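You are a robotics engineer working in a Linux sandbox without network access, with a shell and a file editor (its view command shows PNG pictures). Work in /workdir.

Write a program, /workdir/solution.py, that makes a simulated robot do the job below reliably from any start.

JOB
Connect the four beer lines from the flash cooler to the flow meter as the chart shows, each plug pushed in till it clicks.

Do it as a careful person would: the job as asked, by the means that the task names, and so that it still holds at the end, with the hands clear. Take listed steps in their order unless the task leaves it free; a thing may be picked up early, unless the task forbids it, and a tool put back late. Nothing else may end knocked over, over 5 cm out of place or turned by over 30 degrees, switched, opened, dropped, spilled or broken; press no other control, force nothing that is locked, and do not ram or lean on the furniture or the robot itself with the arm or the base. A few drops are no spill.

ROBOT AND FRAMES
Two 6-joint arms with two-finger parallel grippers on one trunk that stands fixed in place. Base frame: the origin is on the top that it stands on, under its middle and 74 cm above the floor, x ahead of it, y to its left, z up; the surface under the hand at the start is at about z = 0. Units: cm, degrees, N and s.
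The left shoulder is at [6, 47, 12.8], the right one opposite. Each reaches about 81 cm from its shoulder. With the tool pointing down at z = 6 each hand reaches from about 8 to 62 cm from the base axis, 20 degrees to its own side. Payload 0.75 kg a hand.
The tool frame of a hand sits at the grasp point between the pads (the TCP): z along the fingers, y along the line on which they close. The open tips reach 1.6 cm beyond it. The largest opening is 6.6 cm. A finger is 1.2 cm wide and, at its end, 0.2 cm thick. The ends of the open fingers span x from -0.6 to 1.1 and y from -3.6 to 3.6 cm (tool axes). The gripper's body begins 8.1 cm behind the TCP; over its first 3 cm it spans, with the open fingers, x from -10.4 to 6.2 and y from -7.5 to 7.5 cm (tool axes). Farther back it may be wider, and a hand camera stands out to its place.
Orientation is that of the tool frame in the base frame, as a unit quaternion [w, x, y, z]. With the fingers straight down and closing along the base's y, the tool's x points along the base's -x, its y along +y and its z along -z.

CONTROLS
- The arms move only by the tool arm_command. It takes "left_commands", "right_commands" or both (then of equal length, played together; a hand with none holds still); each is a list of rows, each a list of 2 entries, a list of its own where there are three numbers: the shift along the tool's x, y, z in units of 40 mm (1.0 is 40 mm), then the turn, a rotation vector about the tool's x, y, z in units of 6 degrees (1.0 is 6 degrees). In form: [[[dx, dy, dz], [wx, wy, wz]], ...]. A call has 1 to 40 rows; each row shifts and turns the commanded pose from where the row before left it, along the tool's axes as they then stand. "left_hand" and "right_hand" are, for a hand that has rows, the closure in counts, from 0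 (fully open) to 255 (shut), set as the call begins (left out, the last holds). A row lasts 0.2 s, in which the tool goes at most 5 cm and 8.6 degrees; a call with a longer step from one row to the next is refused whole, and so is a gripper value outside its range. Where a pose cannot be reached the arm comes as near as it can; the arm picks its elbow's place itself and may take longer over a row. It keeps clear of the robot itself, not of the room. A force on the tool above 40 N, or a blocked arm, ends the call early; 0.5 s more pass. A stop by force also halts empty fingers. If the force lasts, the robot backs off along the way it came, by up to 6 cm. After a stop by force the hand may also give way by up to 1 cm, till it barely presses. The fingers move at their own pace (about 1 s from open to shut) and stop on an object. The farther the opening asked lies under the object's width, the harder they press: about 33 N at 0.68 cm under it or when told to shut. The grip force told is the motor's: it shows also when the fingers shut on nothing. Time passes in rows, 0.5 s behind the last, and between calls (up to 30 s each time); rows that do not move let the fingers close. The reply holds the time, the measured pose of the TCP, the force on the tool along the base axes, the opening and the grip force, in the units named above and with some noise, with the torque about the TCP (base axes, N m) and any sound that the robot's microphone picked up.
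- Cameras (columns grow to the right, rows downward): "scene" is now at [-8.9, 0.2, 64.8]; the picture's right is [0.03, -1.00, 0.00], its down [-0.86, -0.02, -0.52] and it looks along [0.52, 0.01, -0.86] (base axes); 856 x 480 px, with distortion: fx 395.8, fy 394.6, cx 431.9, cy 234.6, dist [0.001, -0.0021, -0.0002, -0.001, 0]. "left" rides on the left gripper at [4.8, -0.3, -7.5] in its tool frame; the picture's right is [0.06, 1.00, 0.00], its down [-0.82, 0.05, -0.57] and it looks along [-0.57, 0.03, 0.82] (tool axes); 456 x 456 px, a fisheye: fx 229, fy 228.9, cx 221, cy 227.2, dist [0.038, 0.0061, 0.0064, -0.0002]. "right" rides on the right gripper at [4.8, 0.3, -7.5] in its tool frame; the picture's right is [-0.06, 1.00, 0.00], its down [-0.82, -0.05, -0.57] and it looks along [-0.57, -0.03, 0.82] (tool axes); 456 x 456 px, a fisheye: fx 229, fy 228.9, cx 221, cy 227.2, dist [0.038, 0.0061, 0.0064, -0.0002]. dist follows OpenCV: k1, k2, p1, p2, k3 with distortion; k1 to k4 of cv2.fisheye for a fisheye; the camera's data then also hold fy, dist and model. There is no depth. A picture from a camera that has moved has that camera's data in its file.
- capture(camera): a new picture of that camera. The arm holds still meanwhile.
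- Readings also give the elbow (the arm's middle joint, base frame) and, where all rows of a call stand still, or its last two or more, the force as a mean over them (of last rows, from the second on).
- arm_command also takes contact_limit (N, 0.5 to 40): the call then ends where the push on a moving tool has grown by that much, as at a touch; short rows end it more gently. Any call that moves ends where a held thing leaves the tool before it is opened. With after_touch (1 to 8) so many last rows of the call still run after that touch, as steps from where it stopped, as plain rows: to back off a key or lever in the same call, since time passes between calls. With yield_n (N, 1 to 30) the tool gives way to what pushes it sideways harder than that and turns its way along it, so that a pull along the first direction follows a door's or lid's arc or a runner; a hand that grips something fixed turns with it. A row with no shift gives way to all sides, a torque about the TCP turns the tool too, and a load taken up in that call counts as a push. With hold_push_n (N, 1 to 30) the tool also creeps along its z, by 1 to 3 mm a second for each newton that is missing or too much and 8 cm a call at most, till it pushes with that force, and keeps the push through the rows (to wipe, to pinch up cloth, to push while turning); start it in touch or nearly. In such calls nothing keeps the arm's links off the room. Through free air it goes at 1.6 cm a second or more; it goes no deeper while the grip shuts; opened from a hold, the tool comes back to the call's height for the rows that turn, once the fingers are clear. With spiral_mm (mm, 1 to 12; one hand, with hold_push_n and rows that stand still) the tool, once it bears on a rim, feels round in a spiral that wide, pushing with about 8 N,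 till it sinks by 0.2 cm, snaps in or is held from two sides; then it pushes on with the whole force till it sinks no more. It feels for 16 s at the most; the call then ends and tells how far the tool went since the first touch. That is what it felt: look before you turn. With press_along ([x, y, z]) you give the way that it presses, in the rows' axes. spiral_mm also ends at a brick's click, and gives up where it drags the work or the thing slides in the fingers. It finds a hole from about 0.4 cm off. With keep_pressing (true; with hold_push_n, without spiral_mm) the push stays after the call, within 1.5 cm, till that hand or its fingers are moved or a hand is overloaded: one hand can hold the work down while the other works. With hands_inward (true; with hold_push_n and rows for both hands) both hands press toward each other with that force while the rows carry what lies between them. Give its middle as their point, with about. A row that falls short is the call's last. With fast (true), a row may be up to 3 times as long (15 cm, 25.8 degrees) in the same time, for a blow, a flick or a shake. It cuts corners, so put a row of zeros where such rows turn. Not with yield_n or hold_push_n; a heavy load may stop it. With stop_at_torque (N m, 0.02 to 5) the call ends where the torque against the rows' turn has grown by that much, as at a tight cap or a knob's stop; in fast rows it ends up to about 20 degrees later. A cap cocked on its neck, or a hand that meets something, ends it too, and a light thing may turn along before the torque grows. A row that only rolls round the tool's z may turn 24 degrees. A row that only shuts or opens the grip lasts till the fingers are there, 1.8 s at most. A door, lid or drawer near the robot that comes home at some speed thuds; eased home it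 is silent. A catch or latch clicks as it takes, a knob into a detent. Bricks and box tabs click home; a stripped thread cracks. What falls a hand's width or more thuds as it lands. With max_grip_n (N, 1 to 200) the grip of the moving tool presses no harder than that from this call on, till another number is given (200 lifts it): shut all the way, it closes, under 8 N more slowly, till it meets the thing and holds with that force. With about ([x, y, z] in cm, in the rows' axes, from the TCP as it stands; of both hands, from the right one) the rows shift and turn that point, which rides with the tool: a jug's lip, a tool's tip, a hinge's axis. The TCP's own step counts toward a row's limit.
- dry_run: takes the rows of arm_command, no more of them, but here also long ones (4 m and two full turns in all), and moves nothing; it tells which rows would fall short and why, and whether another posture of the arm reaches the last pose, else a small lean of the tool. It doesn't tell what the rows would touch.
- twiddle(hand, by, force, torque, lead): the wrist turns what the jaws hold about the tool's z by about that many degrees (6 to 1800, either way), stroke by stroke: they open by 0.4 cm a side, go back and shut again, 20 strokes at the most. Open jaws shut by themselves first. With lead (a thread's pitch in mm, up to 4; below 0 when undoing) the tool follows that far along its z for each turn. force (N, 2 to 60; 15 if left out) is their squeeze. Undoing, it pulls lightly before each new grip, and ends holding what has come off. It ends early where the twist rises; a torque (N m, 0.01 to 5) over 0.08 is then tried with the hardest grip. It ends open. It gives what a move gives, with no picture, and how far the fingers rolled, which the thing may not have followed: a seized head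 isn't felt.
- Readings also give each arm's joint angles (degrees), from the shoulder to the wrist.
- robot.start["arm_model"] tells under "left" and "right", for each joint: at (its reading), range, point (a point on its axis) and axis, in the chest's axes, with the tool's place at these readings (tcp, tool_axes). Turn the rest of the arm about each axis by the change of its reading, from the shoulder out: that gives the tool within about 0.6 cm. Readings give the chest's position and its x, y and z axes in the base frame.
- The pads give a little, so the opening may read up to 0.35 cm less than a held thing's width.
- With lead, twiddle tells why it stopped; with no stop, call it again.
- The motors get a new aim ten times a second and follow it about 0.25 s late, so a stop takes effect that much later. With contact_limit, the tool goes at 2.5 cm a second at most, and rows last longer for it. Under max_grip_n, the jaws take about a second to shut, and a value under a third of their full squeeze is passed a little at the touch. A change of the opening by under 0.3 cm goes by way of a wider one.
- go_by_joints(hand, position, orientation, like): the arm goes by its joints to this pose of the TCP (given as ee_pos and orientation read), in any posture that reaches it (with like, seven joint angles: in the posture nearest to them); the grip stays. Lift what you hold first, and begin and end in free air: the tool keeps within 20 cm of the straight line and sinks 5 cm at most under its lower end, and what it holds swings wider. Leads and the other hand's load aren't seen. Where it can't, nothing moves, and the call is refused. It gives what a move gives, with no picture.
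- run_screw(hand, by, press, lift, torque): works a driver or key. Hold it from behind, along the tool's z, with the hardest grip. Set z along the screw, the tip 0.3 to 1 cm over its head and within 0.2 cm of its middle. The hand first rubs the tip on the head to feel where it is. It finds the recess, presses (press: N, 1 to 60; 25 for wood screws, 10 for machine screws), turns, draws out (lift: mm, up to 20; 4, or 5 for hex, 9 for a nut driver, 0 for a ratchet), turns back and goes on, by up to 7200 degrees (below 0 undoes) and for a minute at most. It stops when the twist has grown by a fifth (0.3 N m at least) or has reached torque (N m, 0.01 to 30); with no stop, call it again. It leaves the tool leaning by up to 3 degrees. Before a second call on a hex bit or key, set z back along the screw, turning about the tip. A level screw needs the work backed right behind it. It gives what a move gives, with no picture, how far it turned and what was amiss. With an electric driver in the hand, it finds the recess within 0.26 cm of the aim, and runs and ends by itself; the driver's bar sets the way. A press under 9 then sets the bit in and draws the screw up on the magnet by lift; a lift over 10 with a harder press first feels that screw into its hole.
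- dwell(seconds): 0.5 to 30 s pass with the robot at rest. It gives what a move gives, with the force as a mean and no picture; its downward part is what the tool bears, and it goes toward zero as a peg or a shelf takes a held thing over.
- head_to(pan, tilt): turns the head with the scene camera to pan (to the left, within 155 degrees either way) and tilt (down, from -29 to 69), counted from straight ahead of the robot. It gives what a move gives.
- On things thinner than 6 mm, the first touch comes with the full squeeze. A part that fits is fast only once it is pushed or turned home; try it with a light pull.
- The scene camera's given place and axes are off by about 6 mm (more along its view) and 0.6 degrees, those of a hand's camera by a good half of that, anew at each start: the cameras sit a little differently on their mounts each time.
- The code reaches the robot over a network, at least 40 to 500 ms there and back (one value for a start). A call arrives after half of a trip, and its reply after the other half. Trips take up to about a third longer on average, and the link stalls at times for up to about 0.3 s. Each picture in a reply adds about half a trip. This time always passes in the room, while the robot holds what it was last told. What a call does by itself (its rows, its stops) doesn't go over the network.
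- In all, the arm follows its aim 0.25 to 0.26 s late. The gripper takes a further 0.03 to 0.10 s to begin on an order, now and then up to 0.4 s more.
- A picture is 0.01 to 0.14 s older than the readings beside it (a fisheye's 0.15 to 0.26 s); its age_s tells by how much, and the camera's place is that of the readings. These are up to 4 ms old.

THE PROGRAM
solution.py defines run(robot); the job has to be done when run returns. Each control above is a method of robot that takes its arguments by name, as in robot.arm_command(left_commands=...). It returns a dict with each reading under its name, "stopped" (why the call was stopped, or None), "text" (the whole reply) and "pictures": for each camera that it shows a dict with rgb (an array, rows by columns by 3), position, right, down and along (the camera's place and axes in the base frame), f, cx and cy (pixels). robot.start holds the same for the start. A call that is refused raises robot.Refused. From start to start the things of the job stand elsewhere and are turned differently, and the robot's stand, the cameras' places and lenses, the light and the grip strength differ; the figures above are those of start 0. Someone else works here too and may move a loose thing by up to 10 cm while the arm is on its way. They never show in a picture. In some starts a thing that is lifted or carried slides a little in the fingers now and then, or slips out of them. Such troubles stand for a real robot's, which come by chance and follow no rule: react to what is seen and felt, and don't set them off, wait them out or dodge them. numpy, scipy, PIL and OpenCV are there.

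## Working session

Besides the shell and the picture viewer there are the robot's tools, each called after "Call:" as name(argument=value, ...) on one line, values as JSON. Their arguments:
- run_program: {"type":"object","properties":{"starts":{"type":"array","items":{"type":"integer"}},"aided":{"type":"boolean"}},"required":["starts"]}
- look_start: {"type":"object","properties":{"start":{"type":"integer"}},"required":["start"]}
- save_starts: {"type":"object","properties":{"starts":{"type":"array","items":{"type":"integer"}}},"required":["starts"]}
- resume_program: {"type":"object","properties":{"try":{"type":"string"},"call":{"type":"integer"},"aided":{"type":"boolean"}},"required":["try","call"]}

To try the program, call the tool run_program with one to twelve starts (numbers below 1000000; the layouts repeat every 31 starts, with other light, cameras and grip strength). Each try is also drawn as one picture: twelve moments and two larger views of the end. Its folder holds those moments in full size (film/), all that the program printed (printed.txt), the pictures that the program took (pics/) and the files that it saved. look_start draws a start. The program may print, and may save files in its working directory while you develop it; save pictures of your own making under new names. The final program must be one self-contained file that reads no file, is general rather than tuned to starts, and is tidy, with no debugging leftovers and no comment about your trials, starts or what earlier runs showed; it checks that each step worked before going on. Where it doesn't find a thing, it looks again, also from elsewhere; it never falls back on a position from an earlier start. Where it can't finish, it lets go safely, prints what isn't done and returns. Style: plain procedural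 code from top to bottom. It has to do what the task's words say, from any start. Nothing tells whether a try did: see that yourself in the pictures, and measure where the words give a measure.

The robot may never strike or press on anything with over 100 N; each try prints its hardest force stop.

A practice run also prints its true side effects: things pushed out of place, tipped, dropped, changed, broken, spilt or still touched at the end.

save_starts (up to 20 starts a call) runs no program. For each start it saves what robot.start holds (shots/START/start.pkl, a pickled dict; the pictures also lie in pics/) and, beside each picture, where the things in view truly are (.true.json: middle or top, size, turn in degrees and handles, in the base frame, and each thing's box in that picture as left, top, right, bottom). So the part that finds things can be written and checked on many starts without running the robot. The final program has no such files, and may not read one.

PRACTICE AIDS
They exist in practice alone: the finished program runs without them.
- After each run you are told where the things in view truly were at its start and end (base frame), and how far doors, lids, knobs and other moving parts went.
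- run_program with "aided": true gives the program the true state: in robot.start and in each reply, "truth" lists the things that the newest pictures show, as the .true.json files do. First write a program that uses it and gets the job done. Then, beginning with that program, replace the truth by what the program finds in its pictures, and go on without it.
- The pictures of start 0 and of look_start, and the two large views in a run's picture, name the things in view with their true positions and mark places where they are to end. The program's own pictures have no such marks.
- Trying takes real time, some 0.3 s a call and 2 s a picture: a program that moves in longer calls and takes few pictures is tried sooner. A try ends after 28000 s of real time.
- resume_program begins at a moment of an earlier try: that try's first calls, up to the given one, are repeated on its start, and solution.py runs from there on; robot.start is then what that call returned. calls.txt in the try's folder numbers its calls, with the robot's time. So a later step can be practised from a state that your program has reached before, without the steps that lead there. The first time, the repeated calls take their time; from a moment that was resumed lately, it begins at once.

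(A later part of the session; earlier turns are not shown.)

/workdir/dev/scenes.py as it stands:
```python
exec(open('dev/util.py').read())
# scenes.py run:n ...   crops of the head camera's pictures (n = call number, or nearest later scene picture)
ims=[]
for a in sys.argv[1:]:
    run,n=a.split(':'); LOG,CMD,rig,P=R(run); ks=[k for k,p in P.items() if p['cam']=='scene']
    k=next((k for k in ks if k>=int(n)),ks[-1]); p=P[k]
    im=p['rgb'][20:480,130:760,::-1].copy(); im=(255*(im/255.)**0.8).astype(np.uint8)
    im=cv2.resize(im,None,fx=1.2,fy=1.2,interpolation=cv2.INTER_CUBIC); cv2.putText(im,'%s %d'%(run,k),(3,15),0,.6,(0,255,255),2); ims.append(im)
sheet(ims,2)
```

View /workdir/dev/a.png

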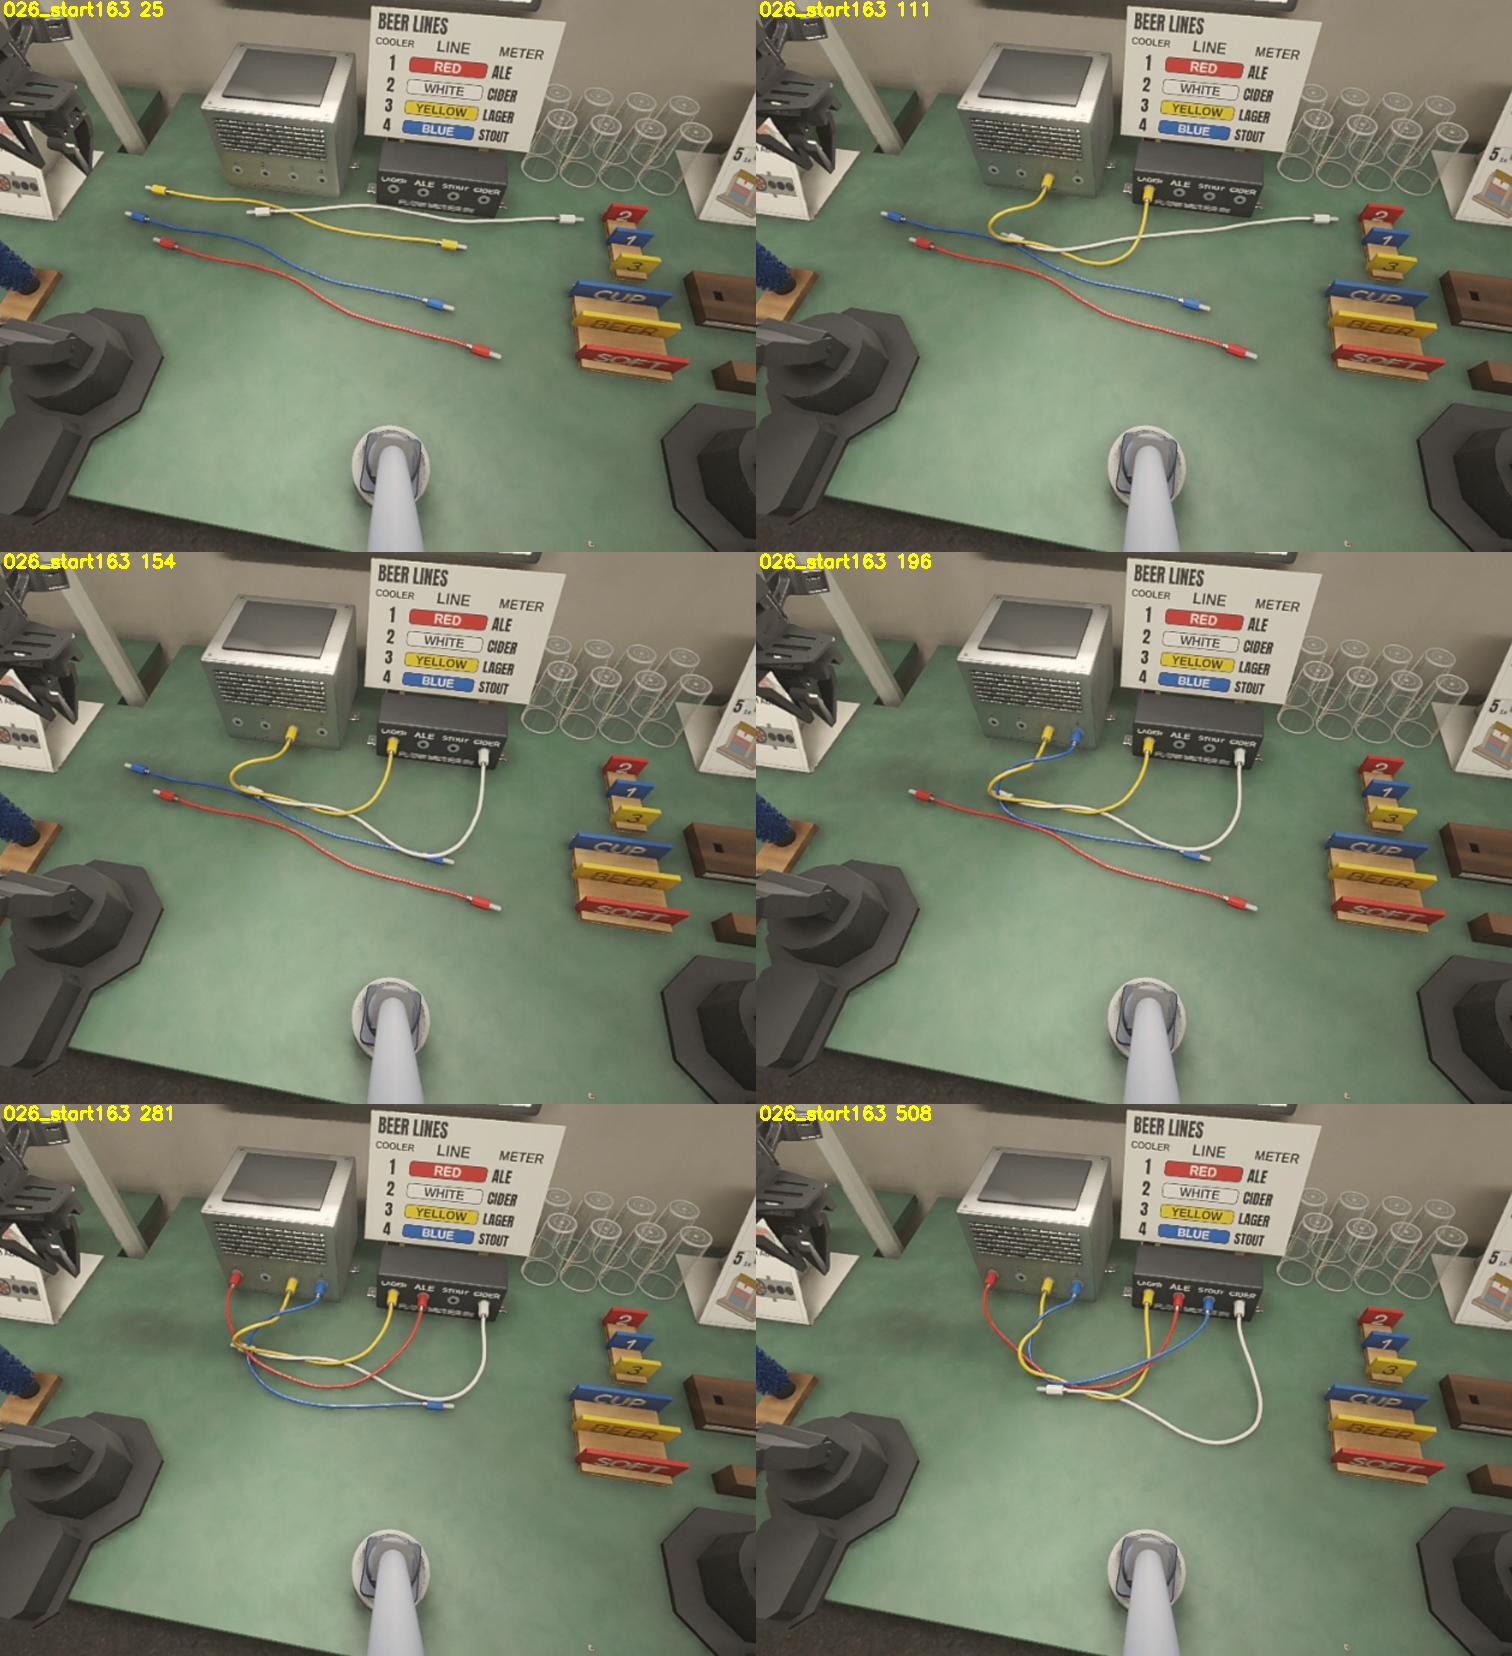

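```bash
cd /workdir; awk '$1>=351 && $1<=600' runs/026_start162/log.txt | grep -v -E "loose|fit_plug" | cut -c1-250 | head -70; python3 dev/scenes.py 026_start162:181 026_start162:224 026_start162:375 026_start162:436
```

```text
 351  869 next_step ========== ((white, meter), {kind: pull, hand: left, centre: [38.22 11.49  0.38], yaw: 10.00, score: 6.05}) grasp [37.67 11.4   1.58 10.   25.    0.  ] to [22.87  7.1   4.58 10.   25.    0.  ]
 354  893 hose_on_table ([38.22 11.29  0.38], 0.00)
 356  896 hose_on_table ([38.22 11.09  0.38], 0.00)
 356  896 aim_grasp ([38.22 11.09  0.38], [37.67 11.09  1.58  0.   25.    0.  ])
 359  901 touch True at [37.82 11.02  2.06  0.19 24.96 -0.75]
 362  906 touch True at [37.95 10.8   2.08  0.01 25.54 -1.53]
 364  913 pick_up ok
 365  917 move FAILED [37.82 11.14  9.1   0.24 24.82 -0.52] at [38.58 11.88  6.91  0.93 24.02  0.51] F [ 1.8 -0.9 -2. ]
 366  918 move FAILED [29.   11.88  7.91  0.93 24.02  0.51] at [38.19 12.78  6.08  2.2  23.93  1.53] F [ 3.5  0.  -3.9]
 368  924 touch True at [38.   12.47  1.99  1.9  23.92  1.24]
 371  929 carry_out False
 375  952 next_step ========== ((white, meter), {kind: pull, hand: left, centre: [37.02 12.09  0.38], yaw: 10.00, score: 3.49}) grasp [  37.11   12.63    1.79 -170.      5.     20.  ] to [  20.6     7.22    4.58 -170.      5.      0.  ]
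 378  981 hose_on_table ([37.39  9.98  0.38], 10.00)
 380  984 hose_on_table ([38.3  11.41  0.38], 10.00)
 382  986 hose_on_table ([39.22 12.83  0.38], 10.00)
 383  988 aim_grasp ([39.22 12.83  0.38], [  39.32   13.37    1.79 -170.      5.     20.  ])
 386  994 touch True at [  39.71   12.96    2.18 -169.87    4.32   20.8 ]
 389  999 touch True at [  39.71   12.66    2.15 -170.      4.11   21.29]
 391 1002 pick_up ok
 393 1008 move FAILED [  30.     11.82   13.   -170.      5.     20.  ] at [  38.21   14.14    9.11 -169.68    3.18   21.95] F [ 5.3 -5.5 -5.7]
 394 1009 move FAILED [  29.     14.14   10.11 -169.68    3.18   21.95] at [  37.96   14.11    8.7  -168.95    2.65   22.23] F [ 3.3 -3.5 -5.3]
 396 1015 touch True at [  38.54   13.17    3.   -168.53    2.31   22.72]
 399 1020 carry_out False
 403 1042 next_step ========== ((white, meter), {kind: pull, hand: left, centre: [39.42 13.29  0.38], yaw: 20.00, score: 12.95}) grasp [ 38.82  13.32   1.71  20.    25.   -10.  ] to [19.9  19.    4.58 20.   25.    0.  ]
 406 1063 hose_on_table ([39.6  12.79  0.38], 20.00)
 408 1065 hose_on_table ([39.18 13.37  0.38], 10.00)
 410 1067 hose_on_table ([39.18 12.27  0.38], 0.00)
 411 1069 aim_grasp ([39.18 12.27  0.38], [ 38.63  12.5    1.71   0.    25.   -10.  ])
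 414 1074 touch True at [38.62 12.59  2.24  0.01 25.03 -9.99]
 417 1079 touch True at [ 38.79  12.42   2.1    0.32  25.5  -10.55]
 425 1092 pick_up ok
 426 1095 move FAILED [38.34 14.08 11.31 -0.38 24.37 -9.89] at [38.48 13.49  8.64 -0.86 24.52 -9.91] F [ 2.5 -2.7 -3.6]
 427 1097 move FAILED [29.   13.49  9.64 -0.86 24.52 -9.91] at [38.07 13.68  8.13 -0.23 24.58 -9.69] F [ 3.8 -2.9 -4.9]
 429 1103 touch True at [ 38.53  12.96   2.81  -0.46  25.21 -10.48]
 432 1107 carry_out False
 436 1130 next_step ========== ((white, meter), {kind: pull, hand: left, centre: [39.72 13.59  0.38], yaw: 20.00, score: 10.55}) grasp [ 39.02  13.88   1.79  20.    25.   -20.  ] to [19.9  19.    4.58 20.   25.    0.  ]
 439 1144 hose_on_table ([39.72 12.19  0.38], 0.00)
 441 1148 hose_on_table ([40.02 11.99  0.38], 0.00)
 441 1148 aim_grasp ([40.02 11.99  0.38], [ 39.47  12.5    1.79   0.    25.   -20.  ])
 444 1152 touch True at [ 39.58  12.68   2.41  -0.08  24.9  -20.16]
 447 1157 touch True at [ 39.61  12.52   2.08  -0.04  25.11 -20.29]
 458 1175 pick_up ok
 459 1178 move FAILED [ 39.23  15.91  12.04  -0.43  25.04 -19.95] at [ 38.98  13.66   8.14  -1.89  25.56 -20.24] F [ 5.5 -4.3 -3.4]
 460 1179 move FAILED [ 29.    13.66   9.14  -1.89  25.56 -20.24] at [ 38.55  13.57   7.87  -1.41  25.87 -20.5 ] F [ 5.5 -4.6 -4.9]
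 462 1185 touch True at [ 39.08  12.54   3.43  -1.78  26.57 -21.49]
 465 1190 carry_out False
 469 1212 next_step ========== ((white, meter), {kind: move, hand: left, centre: [44.12 14.69  0.8 ], yaw: 20.00, score: -2.29}) grasp [ 43.09  14.86   2.21  20.    45.   -20.  ] to [ 29.98   0.67   5.   -70.    45.     0.  ]
 472 1233 plug_on_table None
 472 1233 aim_grasp None
 472 1233 pick_up FAILED w 2.58
 474 1241 carry_out False
 478 1260 next_step ========== None
 481 1280 next_step ========== ((white, meter), {kind: move, hand: left, centre: [42.32 36.59  0.8 ], yaw: 20.00, score: -7.24}) grasp [ 41.52  37.18   2.23  20.    25.   -30.  ] to [ 30.1    0.33   5.   -70.    25.     0.  ]
 484 1303 plug_on_table None
 484 1303 aim_grasp None
 484 1303 pick_up FAILED w 2.59
 486 1314 carry_out False
 492 1327 next_step ========== ((white, meter), {kind: move, hand: left, centre: [36.62 33.89  0.8 ], yaw: -150.00, score: 9.04}) grasp [  36.66   34.19    2.13 -150.      5.     10.  ] to [ 30.23  -0.01   5.   -70.     5.     0.  ]
 495 1345 plug_on_table None
 495 1345 aim_grasp None
 495 1345 pick_up FAILED w 2.58
 497 1351 carry_out False
 501 1364 next_step ========== ((white, meter), {kind: pull, hand: left, centre: [39.12 12.69  0.38], yaw: 10.00, score: 12.75}) grasp [38.22 12.53  1.58 10.   45.    0.  ] to [19.52 19.03  4.58 10.   45.    0.  ]
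 504 1377 hose_on_table ([39.73 12.92  0.38], 10.00)
 506 1380 hose_on_table ([39.33 12.72  0.38], 0.00)
 506 1380 aim_grasp ([39.33 12.72  0.38], [38.42 12.72  1.58  0.   45.    0.  ])
 509 1386 touch True at [38.62 12.24  2.09 -0.22 45.28 -0.53]
 512 1392 touch True at [38.6  12.18  2.06 -0.16 45.18 -0.68]
 520 1404 pick_up ok
 521 1407 move FAILED [38.17 12.07 11.29 -0.34 44.77 -0.23] at [38.41 12.21  8.37 -0.55 43.94  0.47] F [ 3.4 -2.  -3.8]
```

View /workdir/dev/a.png

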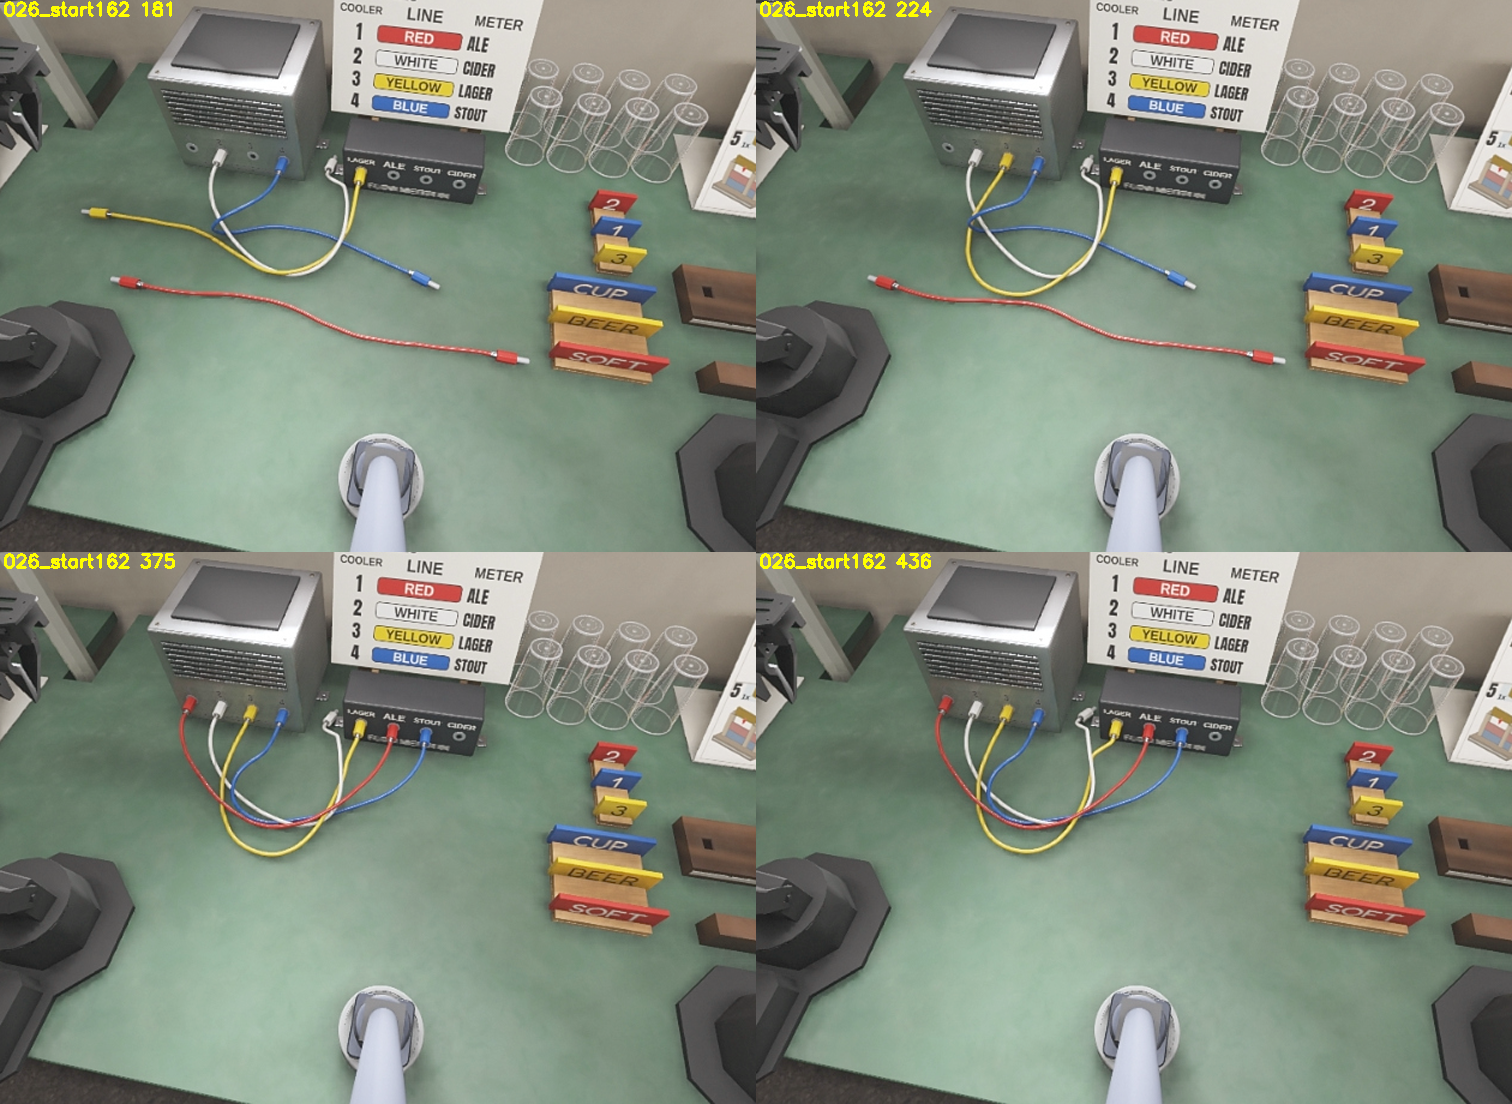

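```bash
cd /workdir; cat dev/build.sh; wc -l src/*.py; diff -r src dev/src_025 && echo same
```

```text
#!/bin/bash
# build.sh [extra files appended after the sources]
cat /workdir/src/*.py "$@" > /workdir/solution.py
python3 -m py_compile /workdir/solution.py
   95 src/a_head.py
   83 src/b_geom.py
  170 src/c_plug.py
   28 src/d_hand.py
  108 src/e_socket.py
  234 src/g_move.py
  213 src/h_plan.py
  509 src/i_job.py
 1440 total
same
```

```bash
cd /workdir; bash dev/build.sh; sed -n 1,480p solution.py
```

```text
"""Connect the four beer lines from the flash cooler to the flow meter as the chart shows.

The head camera finds the sockets and the loose plugs. The hands lie a few degrees and up to 2 cm from
their readings, so every grasp and every insertion is aimed with the camera of the hand that does it.
A plug that cannot be taken straight to its socket is first laid elsewhere, or drawn out by its hose.

Lengths are in cm and angles in degrees. A frame is a 3 x 3 matrix whose columns are its axes.
A job is one end of one line: (colour, "cooler" or "meter").
"""
import itertools
from functools import partial

import cv2
import numpy as np
from scipy.spatial.transform import Rotation

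UP = np.array([0.0, 0.0, 1.0])

# The chart: each line's socket in either unit, counted from the left (the meter has lager, ale, stout, cider).
CHART = {"red": {"cooler": 0, "meter": 1}, "white": {"cooler": 1, "meter": 3},
         "yellow": {"cooler": 2, "meter": 0}, "blue": {"cooler": 3, "meter": 2}}
JOBS = list(itertools.product(CHART, ("meter", "cooler")))
MOST_STEPS = 48
# A plan scores up to 14 for room and reach, less for awkward leans. A poor one is a last resort.
GOOD_PLAN = 5
POOR_PLAN = -4

# A plug's frame sits in the middle of its eight-sided body: x toward the tip, z through the upper flat.
BODY_HALF = 1.3
BODY_RADIUS = 0.8
STEM_RADIUS = 0.38
TIP = 3.0
HOSE_RADIUS = 0.38
# How far from its socket a line reaches without being pulled taut.
LINE_REACH = 46.0
# Body, stem and ferrule as prisms: rear end, front end, radius, number of sides.
PLUG_PARTS = [(-BODY_HALF, BODY_HALF, BODY_RADIUS, 8), (BODY_HALF, TIP - 0.17, STEM_RADIUS, 16), (-2.15, -BODY_HALF, 0.5, 16)]
# The least match of a fitted plug with its picture.
GOOD_FIT = 0.41
# From this likeness on, what the head camera shows is surely a plug.
SURE = 0.55

# Each unit has a level row of four sockets, a grey ring around a dark bore each.
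SOCKET_HEIGHT = 5.0
SOCKET_PITCH = 5.5
RING_RADIUS = 1.06
BORE_RADIUS = 0.41
# The least likeness of a socket in good light, which printed figures and vents stay under, and in the hand's shadow.
CLEAR_SOCKET = 0.21
SHADED_SOCKET = 0.12
# A stem slides in freely this far, and needs a push from there.
FIRST_STOP = 1.25
# The tip sinks this much as the hand begins to press.
SAG = 0.08
# For each sighting of a bore, the places to try: aside from and above its middle.
BORE_SEARCH = (((0, 0), (0, 0)), ((0, 0), (0, 0.25), (0, -0.25)), ((0, 0), (0.25, 0), (-0.25, 0)))

# Boxes that the hands keep out of, from the middle of a unit's row: the unit itself, then what stands near it.
KEEP_OUT = {
    "cooler": [[[0, -11.3, -9], [30, 11.3, 13.5]], [[-50, 33, -9], [-25, 60, 13]], [[-16, 39, -9], [30, 90, 26]],
               [[3, 30, -9], [30, 60, 60]]],
    "meter": [[[0, -11.3, -9], [9, 11.3, 4.3]], [[8, -18, -9], [30, 18, 35]], [[8, -60, -9], [30, -12, 10]],
              [[-26.6, -60, -9], [-14.4, -23.3, 0.4]], [[-10, -60, -9], [6, -29.5, 0.4]]],
}
# The head's pole and the feet of the arms, in the base frame.
ROBOT_BOXES = [[[-15, -7, -4], [7, 7, 70]], [[-6, 39, -4], [15, 55, 10]], [[-6, -55, -4], [15, -39, 10]]]

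HANDS = ("left", "right")
FULL_OPENING = 6.6
# The fingers end this far beyond the tool centre point, and that point is held this far above a plug's middle.
FINGER_END = 1.6
HOLD_HEIGHT = 1.2
# The open fingers take their last look from this far above a grasp.
HOVER = 3.2
# Balls (x, y, z, radius) in the tool's axes that fill one half of a hand: finger, rail, plate, camera and wrist.
HAND_BALLS = [(0.2, 1.4, 1.3, 0.35), (0.1, 1.7, 0, 0.7), (0, 2, -1.7, 1), (0, 2.2, -3.6, 1.4), (0, 2.4, -6, 2),
              (1.5, 2, -9.6, 2), (-1.5, 2, -9.6, 2), (1.5, 5.8, -9.6, 2), (-1.5, 5.8, -9.6, 2),
              (-6, 0.8, -9.6, 1.9), (-8.8, 0.8, -9.6, 1.9), (4.6, 0.8, -8.8, 2.2),
              (0, 0, -13, 4.2), (0, 0, -16.5, 4.5), (0, 0, -20, 5)]
# The leans with which a hand may take a plug; the tall cooler needs the hand well back.
PITCHES = {"cooler": (45,), "meter": (22, 33, 45)}
ROLLS = (0, -10, 10, -20, 20, -30, 30, -38, 38)
PARK = {"left": np.array([24.0, 45, 28, 0, 0, 0]), "right": np.array([24.0, -42, 28, 0, 0, 0])}
# A careful move ends at a push of this many newtons, which is too little to draw a plug from its socket.
GENTLE = 12
# An arm gives way too much to push a plug home farther than this to the side of its shoulder.
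PUSH_REACH = 46.0
# Pan and tilt of the head.
VIEWS = ((10, 57), (30, 66), (-15, 62), (10, 45))

# The joints that move, the angle by which each trails its aim, and its stiffness in N m a radian.
JOINTS = [0, 1, 3, 4, 5, 6]
DEAD_BAND = np.array([0.27, 0.5, 0.5, 0.12, 0.12, 0.3])
STIFFNESS = np.array([77.0, 400, 270, 58, 60, 15])
STRAIGHT_ELBOW = 15.0

# ---------------------------------------------------------------- geometry and cameras

def turn(axis, degrees):
    return Rotation.from_euler(axis, degrees, degrees=True).as_matrix()


def unit(vectors):
    return vectors / np.linalg.norm(vectors, axis=-1, keepdims=True)


def heading(vector):
    return float(np.degrees(np.arctan2(vector[1], vector[0])))


def camera_axes(picture):
    return np.array([picture["right"], picture["down"], picture["along"]], float).T


def project(picture, points):
    """Pixels (column, row) of points in the base frame."""
    x, y, z = np.moveaxis((points - picture["position"]) @ camera_axes(picture), -1, 0)
    k = picture["dist"]
    if picture["model"] == "fisheye":
        radius = np.hypot(x, y) + 1e-9
        angle = np.arctan2(radius, z)
        t = angle * angle
        scale = angle * (1 + t * (k[0] + t * (k[1] + t * (k[2] + t * k[3])))) / radius
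        u, v = x * scale, y * scale
    else:
        x, y = x / np.maximum(z, 1e-3), y / np.maximum(z, 1e-3)
        t = np.minimum(x * x + y * y, 4.0)
        scale = 1 + t * (k[0] + t * (k[1] + t * k[4]))
        u = x * scale + 2 * k[2] * x * y + k[3] * (t + 2 * x * x)
        v = y * scale + 2 * k[3] * x * y + k[2] * (t + 2 * y * y)
    return np.stack([picture["f"] * u + picture["cx"], picture["fy"] * v + picture["cy"]], -1)


def rays(picture, pixels):
    """Directions in the base frame in which these pixels look."""
    matrix = np.array([[picture["f"], 0, picture["cx"]], [0, picture["fy"], picture["cy"]], [0, 0, 1]])
    lens = cv2.fisheye if picture["model"] == "fisheye" else cv2
    flat = lens.undistortPoints(np.array(pixels, float).reshape(-1, 1, 2), matrix, np.array(picture["dist"], float))
    return unit(np.c_[flat.reshape(-1, 2), np.ones(len(flat))] @ camera_axes(picture).T)


def sample(image, pixels, outside=0.0):
    """Values of a float image at pixels of any shape."""
    flat = pixels.reshape(-1, 2).astype(np.float32)
    grid = np.concatenate([flat, np.zeros((-len(flat) % 1024, 2), np.float32)]).reshape(-1, 1024, 2)
    values = cv2.remap(image, grid, None, cv2.INTER_LINEAR, borderValue=outside)
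    return values.reshape(grid.shape[0] * 1024, -1)[:len(flat)].reshape(pixels.shape[:-1] + image.shape[2:])


def ramp(values, low, high):
    return np.clip((values - low) / (high - low), 0, 1)


def edge_field(image, blur, floor):
    """The gradient of each of an image's channels in turn, scaled so that any clear edge has a strength near 1."""
    smooth = cv2.GaussianBlur(image, (0, 0), blur)
    field = np.stack([cv2.Scharr(smooth, -1, 1, 0), cv2.Scharr(smooth, -1, 0, 1)], -1).reshape(*image.shape[:2], -1) / 32
    peak = cv2.dilate(np.linalg.norm(field, axis=2), np.ones((5, 5), np.uint8))
    return field / (cv2.GaussianBlur(peak, (0, 0), 1.5) + floor / blur)[..., None]


def circle(radius, count):
    """Points around the x axis."""
    angles = np.linspace(0, 2 * np.pi, count, endpoint=False)
    return radius * np.stack([0 * angles, np.cos(angles), np.sin(angles)], 1)


def search(score, start, spread, rounds, count=500):
    """Maximise score, which takes rows of parameters, by drawing ever closer around the best rows."""
    draws = np.random.default_rng(0)
    mean, cover = np.array(start, float), np.diag(np.square(spread))
    for _ in range(rounds):
        rows = draws.multivariate_normal(mean, cover, count)
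        best = rows[np.argsort(-score(rows))[:count // 10]]
        cover = 0.8 * (best - mean).T @ (best - mean) / len(best) + 0.1 * cover
        mean = best.mean(0)
    return mean


# ---------------------------------------------------------------- seeing plugs

def colour_strength(picture, colour):
    """An image that is high on a line of this colour and about 0 on the table and the fingers."""
    r, g, b = np.moveaxis(picture["rgb"].astype(np.float32), 2, 0)
    if colour == "red":
        return r - np.maximum(g, b)
    if colour == "yellow":
        return np.minimum(r, g) - b
    if colour == "blue":
        return b - (r + g) / 2
    return np.minimum(np.minimum(r, g), b)


def colour_masks(picture):
    """Soft masks, 0 to 1, for the four colours, for light grey plastic and for the green table.

    Yellow fades in bright light, so less of it is asked for there.
    """
    rgb = cv2.GaussianBlur(picture["rgb"].astype(np.float32), (0, 0), 0.5) + 8
    r, g, b = np.moveaxis(rgb, 2, 0)
    top, low = rgb.max(2), rgb.min(2)
    green = (g - (r + b) / 2) / g
    table = (green > 0.08) & (g >= top) & (top > 45)
    weight = cv2.GaussianBlur(table.astype(np.float32), (0, 0), 9) + 1e-3
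    ground = (cv2.GaussianBlur(low * table, (0, 0), 9) + 0.15) / weight
    glare = 1 + 1.6 * ramp(top, 215, 258)
    yellow = ramp(glare * (np.minimum(r, g) - b) / top, 0.25, 0.42) * ramp(g / r, 0.55, 0.68) * ramp(g / r, 1.2, 1.08)
    pale = ramp((top - low) / top, 0.3, 0.2) * (1 - yellow)
    return {
        "red": ramp((r - np.maximum(g, b)) / r, 0.25, 0.45),
        "yellow": yellow,
        "blue": ramp((b - np.maximum(r, 0.9 * g)) / b, 0.12, 0.32),
        "white": pale * ramp(low / ground, 1.15, 1.5),
        "grey": pale * ramp(low / ground, 1.0, 1.3),
        "table": ramp(green, 0.04, 0.1) * ramp(g / top, 0.9, 0.98) * (1 - yellow),
    }


def seen_along(picture, mask, centres, axes, along, aside=(0.0,)):
    """A mask's values at places along and beside the lines with these centres and axes; a half off the picture."""
    across = unit(np.cross(axes, centres - picture["position"]))
    offsets = np.array(list(itertools.product(along, aside)))
    points = centres[:, None] + offsets[:, :1] * axes[:, None] + offsets[:, 1:] * across[:, None]
    return sample(mask, project(picture, points), 0.5)


def plug_likeness(picture, masks, colour, centres, axes):
    """How well plugs with these centres and axes match: a body with free sides, a stem and a hose."""
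    def seen(mask, *places):
        return seen_along(picture, masks[mask], centres, axes, *places)

    body = seen(colour, (-0.9, 0, 0.9), (-0.5, 0, 0.5)).mean(1)
    sides = 1 - seen(colour, (-0.9, 0, 0.9), (-1.4, 1.4)).mean(1)
    ends = 1 - seen(colour, (-2.9, 2.8), (-0.8, 0.8)).mean(1)
    stem = seen("grey", (2.35, 2.75)).mean(1)
    past_stem = 1 - seen("grey" if colour == "white" else colour, (3.9, 4.4)).mean(1)
    hose = seen(colour, (-3.0, -3.8, -4.6), (-0.2, 0, 0.2)).reshape(-1, 3, 3).max(2).mean(1)
    table = seen("table", (-3, -1, 1, 3), (-2.2, 2.2)).mean(1)
    return (body ** 2 * sides * ends * (0.3 + 0.7 * stem) * (0.4 + 0.6 * past_stem) * (0.3 + 0.7 * hose)
            * (0.3 + 0.7 * ramp(table, 0, 0.5)))


def hose_likeness(picture, masks, colour, centres, axes):
    """How well a hose with bare table on both sides matches at these centres and axes."""
    hose = seen_along(picture, masks[colour], centres, axes, (-2, -1, 0, 1, 2), (-0.3, -0.15, 0, 0.15, 0.3))
    table = seen_along(picture, masks["table"], centres, axes, (-1.5, 0, 1.5), (-1.7, -1.1, 1.1, 1.7))
    return np.sqrt(hose.reshape(-1, 5, 5).mean(2)).mean(1) * table.mean(1) ** 2


def coloured_spots(picture, mask, near, within, height, least):
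    """Places at a height around a point that are at least so strong in a mask, and no part of a wide patch."""
    steps = np.arange(-within, within, 0.3)
    grid = np.stack(np.meshgrid(near[0] + steps, near[1] + steps, [height]), -1)[:, :, 0]
    cover = cv2.blur(sample(mask, project(picture, grid)), (3, 3))
    return grid[(cover > least) & (cv2.blur(cover, (25, 25)) < 0.45)]


def peaks(likeness, spots, yaws, least):
    """Where a likeness, which takes centres and axes, peaks above least: (score, centre, yaw), the best first."""
    if not len(spots):
        return []
    scores = np.array([likeness(spots, np.tile(turn("z", yaw)[:, 0], (len(spots), 1))) for yaw in yaws])
    found = []
    while scores.max() > least:
        row, spot = np.unravel_index(scores.argmax(), scores.shape)
        found.append((float(scores[row, spot]), spots[spot], float(yaws[row])))
        scores[:, np.linalg.norm(spots - spots[spot], axis=1) < 3.0] = 0
    return found


def find_plugs(picture, masks, colour, near, within, yaws=range(-180, 180, 10)):
    """What may be plugs of this colour on the table around a point, each at one of these yaws."""
    spots = coloured_spots(picture, masks[colour], near, within, BODY_RADIUS, 0.6)
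    return peaks(partial(plug_likeness, picture, masks, colour), spots, yaws, 0.1)


def find_hose(picture, masks, colour, near, within):
    """Places around a point where a hose of this colour lies by itself."""
    spots = coloured_spots(picture, masks[colour], near, within, HOSE_RADIUS, 0.3)
    return peaks(partial(hose_likeness, picture, masks, colour), spots, range(-90, 90, 10), 0.5)


def plug_edges():
    """A plug's edges in short pieces: their ends, the normals of the two faces that meet there, and the part."""
    pieces, ahead = [], np.array([1.0, 0, 0])
    for part, (rear, front, radius, sides) in enumerate(PLUG_PARTS):
        flats = circle(1, sides)
        corners = (flats + np.roll(flats, 1, 0)) * radius / (1 + np.cos(2 * np.pi / sides))
        stops = np.linspace(rear, front, int((front - rear) / 0.7) + 2)
        for flat, before, first, second in zip(flats, np.roll(flats, 1, 0), corners, np.roll(corners, -1, 0)):
            pieces += [(first + a * ahead, first + b * ahead, flat, before, part, 0) for a, b in zip(stops, stops[1:])]
            pieces += [(first + end * ahead, second + end * ahead, flat, way * ahead, part, way)
                       for end, way in ((rear, -1), (front, 1))]
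    return [np.array(column) for column in zip(*pieces)]


def hidden_by_plug(points, eye):
    """Whether the plug or its hose lies between these points and an eye, all in the plug's frame."""
    passed = points[:, None] + np.linspace(0.25, 4, 30)[:, None] * unit(eye - points)[:, None]
    along, off_axis = passed[..., 0], np.linalg.norm(passed[..., 1:], axis=2)
    return np.any([((along > rear) & (along < front) & (off_axis < radius - 0.02)).any(1)
                   for rear, front, radius, _ in PLUG_PARTS + [(-5, 0, HOSE_RADIUS, 0)]], 0)


def shown_edges(picture, centre, frame):
    """The edges that a plug shows at this pose: points on each, its outward normal in the picture,
    its weight as any edge, and its weights as an outline of the body and of the stem."""
    first, second, one, other, part, end = plug_edges()
    eye, middle = (picture["position"] - centre) @ frame, (first + second) / 2
    faces = sum((((eye - middle) * normal).sum(1) > 0).astype(int) for normal in (one, other))
    shown = (faces > 0) & ~hidden_by_plug(middle, eye)
    weight = shown * np.where(end == 0, np.where(faces == 1, 1, 0.4 * (part == 0)), 1)
    start, stop, outside = (project(picture, centre + points @ frame.T) for points in (first, second, middle + 0.1 * (one + other)))
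    normals = (stop - start)[:, ::-1] * [1, -1]
    normals *= np.sign((normals * (outside - (start + stop) / 2)).sum(1))[:, None]
    outline = (faces == 1) * weight
    points = first[:, None] + np.array([0.17, 0.5, 0.83])[:, None] * (second - first)[:, None]
    weights = np.stack([weight, outline * (part == 0) * np.where(end < 0, 0.5, 1), outline * (part == 1) * (end >= 0)], 1)
    return points[weight > 0], normals[weight > 0], weights[weight > 0]


def fit_plug(picture, colour, centre, frame, spread):
    """Refine a plug's pose on its edges. Returns centre, frame and how well they match, up to about 1.

    spread tells how far it may be off: along and about the x, y and z of its frame.
    """
    spread = np.array(spread, float)
    layers = [np.sqrt(picture["rgb"].astype(np.float32) * 128), colour_strength(picture, colour)[..., None],
              colour_strength(picture, "white")[..., None]]

    def poses(rows):
        turns = Rotation.from_euler("xyz", rows[:, 3:], degrees=True).as_matrix()
        return centre + rows[:, :3] @ frame.T, frame @ turns

    def match(rows):
        centres, frames = poses(rows)
        pixels = project(picture, centres[:, None] + points.reshape(-1, 3) @ frames.transpose(0, 2, 1))
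        slopes = sample(field, pixels).reshape(len(rows), len(points), 3, -1, 2).sum(2) / 3
        flux = slopes[..., 0] * normals[:, :1] + slopes[..., 1] * normals[:, 1:]
        return np.linalg.norm(flux[..., :3], axis=2) @ weights[:, 0] - (flux[..., 3:] * weights[:, 1:]).sum((1, 2))

    best = np.zeros(6)
    for blur, share, rounds in ((2.0, 1.0, 5), (1.2, 0.4, 5), (0.8, 0.2, 7)):
        field = np.dstack([edge_field(layer, blur, 3.0) for layer in layers])
        points, normals, weights = shown_edges(picture, *(value[0] for value in poses(best[None])))
        best = search(lambda rows: match(rows) - 4 * np.square(rows / spread).sum(1), best, spread * share, rounds, 300)
    centres, frames = poses(best[None])
    return centres[0], frames[0], float(match(best[None])[0] / (np.linalg.norm(normals, axis=1) @ weights.sum(1)))

def camera_offset(picture, tcp, tool, width):
    """How far a hand's camera sits from its given place, in tool axes, judged by the open fingertips.

    Returns the offset and the share of the fingertips' outline that matches.
    """
    rgb = picture["rgb"].astype(np.float32)
    dullness = 2 * rgb.min(2) - 3 * rgb.max(2)
    outline = np.array([[-1.05, 0.55], [0.0, -0.02], [0.9, -0.02], [0.35, 1.95]])
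    along = np.linspace(0.1, 0.9, 6)[:, None]

    def match(offsets):
        total = length = 0
        for side in (-1, 1):
            points = np.c_[outline[:, 0], side * (width / 2 + outline[:, 1]), np.full(4, FINGER_END)]
            pixels = project(picture, tcp + (points - offsets[:, None]) @ tool.T)
            span = np.diff(pixels, axis=1)
            slope = sample(edges, pixels[:, :-1, None] + along * span[:, :, None]).mean(2)
            total += side * (slope[..., 1] * span[..., 0] - slope[..., 0] * span[..., 1]).sum(1)
            length += np.linalg.norm(span, axis=2).sum(1)
        return total / length

    offset = np.zeros(3)
    for blur, spread in ((3.0, 0.4), (1.0, 0.1)):
        edges = edge_field(dullness, blur, 6.0)
        offset = search(match, offset, [spread] * 3, 6)
    return offset, float(match(offset[None])[0])


# ---------------------------------------------------------------- seeing sockets

def grey_image(picture):
    return np.sqrt(picture["rgb"].astype(np.float32).mean(2) * 128)


def socket_likeness(picture, free, centres):
    """How much each place looks like a dark bore in an even grey ring; free marks the pixels that count."""
    grey = grey_image(picture)

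    def level(points):
        pixels = project(picture, centres[..., None, :] + points)
        values, weights = sample(grey, pixels), sample(free, pixels) + 1e-4
        mean = np.average(values, -1, weights)
        return mean, np.sqrt(np.average(np.square(values - mean[..., None]), -1, weights)), weights.mean(-1)

    bore, _, bore_seen = level(circle(0.55 * BORE_RADIUS, 6))
    ring, uneven, ring_seen = level(circle((BORE_RADIUS + RING_RADIUS) / 2 + 0.03, 12))
    return np.maximum(ring - bore - 1.5 * uneven, 0) / (ring + 10) * ramp(np.minimum(bore_seen, ring_seen), 0.1, 0.45)


def row_places(centres, frames):
    """The four sockets of rows with these middles and frames, from left to right."""
    steps = (1.5 - np.arange(4))[:, None] * SOCKET_PITCH
    return centres[..., None, :] + steps * frames[..., None, :, 1]


def rows_in_scene(picture):
    """The middles of the cooler's and the meter's rows of sockets, or None. The meter's face is the dark one."""
    step = SOCKET_PITCH / 22
    grid = np.stack(np.meshgrid(np.arange(35, 70, step), np.arange(-40, 70, step), [SOCKET_HEIGHT]), -1)[:, :, 0]
    likeness = socket_likeness(picture, np.ones(picture["rgb"].shape[:2], np.float32), grid)
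    likeness = cv2.dilate(likeness.astype(np.float32), np.ones((3, 3), np.uint8))
    scores = np.max([np.prod([np.roll(likeness, (22 * i - 33, round(slant * (i - 1.5))), (0, 1)) for i in range(4)], 0)
                     for slant in (-1.3, 0, 1.3)], 0) ** 0.25
    scores = cv2.blur(scores, (3, 3))
    middles = []
    for _ in range(2):
        if scores.max() < 0.05:
            return None
        middles.append(grid[np.unravel_index(scores.argmax(), scores.shape)])
        scores[np.abs(grid[..., 1] - middles[-1][1]) < 4 * SOCKET_PITCH] = 0
    between = np.array([[0, i * SOCKET_PITCH, 0] for i in (-1, 0, 1)])
    middles.sort(key=lambda middle: -sample(grey_image(picture), project(picture, middle + between)).mean())
    return {"cooler": middles[0], "meter": middles[1]}


def ring_match(picture, edges, centres, frames):
    """How well sockets lie on the picture's edges: the sum along the rims of bore and ring, in pixels."""
    total = 0
    for radius in (BORE_RADIUS, RING_RADIUS):
        pixels = project(picture, centres[..., None, :] + circle(radius, 28) @ np.swapaxes(frames, -1, -2))
        span = (np.roll(pixels, -1, -2) - np.roll(pixels, 1, -2)) / 2
        slope = sample(edges, pixels)
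        flux = slope[..., 0] * span[..., 1] - slope[..., 1] * span[..., 0]
        total += 1.5 * flux.sum(-1) if radius == BORE_RADIUS else np.maximum(-flux, 0.5 * flux).sum(-1)
    return total


def fit_row(picture, near):
    """The middle and frame of the row of sockets near a point, seen whole by a hand's camera, or None."""
    whole = np.ones(picture["rgb"].shape[:2], np.float32)
    grid = near + np.stack(np.meshgrid([0], np.arange(-16, 16, 0.15), np.arange(-6, 6, 0.15), indexing="ij"), -1)[0]
    likeness = socket_likeness(picture, whole, grid).astype(np.float32)
    tops = np.argwhere((likeness == cv2.dilate(likeness, np.ones((15, 15), np.uint8))) & (likeness > 0.1))
    spots = sorted(grid[tuple(tops[np.argsort(-likeness[tuple(tops.T)])[:8]].T)], key=lambda spot: -spot[1])
    fours = [four for four in map(np.array, itertools.combinations(spots, 4))
             if np.abs(np.diff(four, axis=0) + [0, SOCKET_PITCH, 0]).max() < 1.5 and np.abs(np.diff(four, 2, axis=0)).max() < 0.7]
    four = max(fours, key=lambda four: socket_likeness(picture, whole, four).sum(), default=None)
    if four is None or socket_likeness(picture, whole, four).mean() < CLEAR_SOCKET:
        return None

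    def poses(rows):
        return four.mean(0) + rows[:, :3], Rotation.from_euler("xz", rows[:, 3:], degrees=True).as_matrix()

    def near_spots(rows):
        return -np.square(project(picture, row_places(*poses(rows))) - project(picture, four)).sum((1, 2))

    def on_edges(rows):
        centres, frames = poses(rows)
        return ring_match(picture, edges, row_places(centres, frames), frames[:, None]).sum(1)

    edges = edge_field(grey_image(picture), 0.9, 2.0)
    best = search(near_spots, np.zeros(5), [2.5, 1, 1.5, 4, 5], 14)
    centres, frames = poses(search(on_edges, best, [0.15, 0.08, 0.1, 0.4, 0.8], 8)[None])
    return centres[0], frames[0]


def fit_socket(picture, free, near, frame, within, depth, least):
    """The middle of the socket near a point, or None if nothing there has the least likeness to one.

    The point may be off by within across the face, and by about depth along the view.
    """
    steps = np.arange(-within, within, 0.06)
    grid = near + np.stack(np.meshgrid([0], steps, steps), -1).reshape(-1, 3) @ frame.T
    likeness = socket_likeness(picture, free, grid)
    if likeness.max() < least:
        return None
    spot = grid[likeness > 0.9 * likeness.max()].mean(0)
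    ways = np.array([unit(spot - picture["position"]), frame[:, 1], frame[:, 2]])
    edges = edge_field(grey_image(picture), 0.9, 2.0) * cv2.erode(free, np.ones((3, 3), np.uint8))[..., None]

    def score(rows):
```

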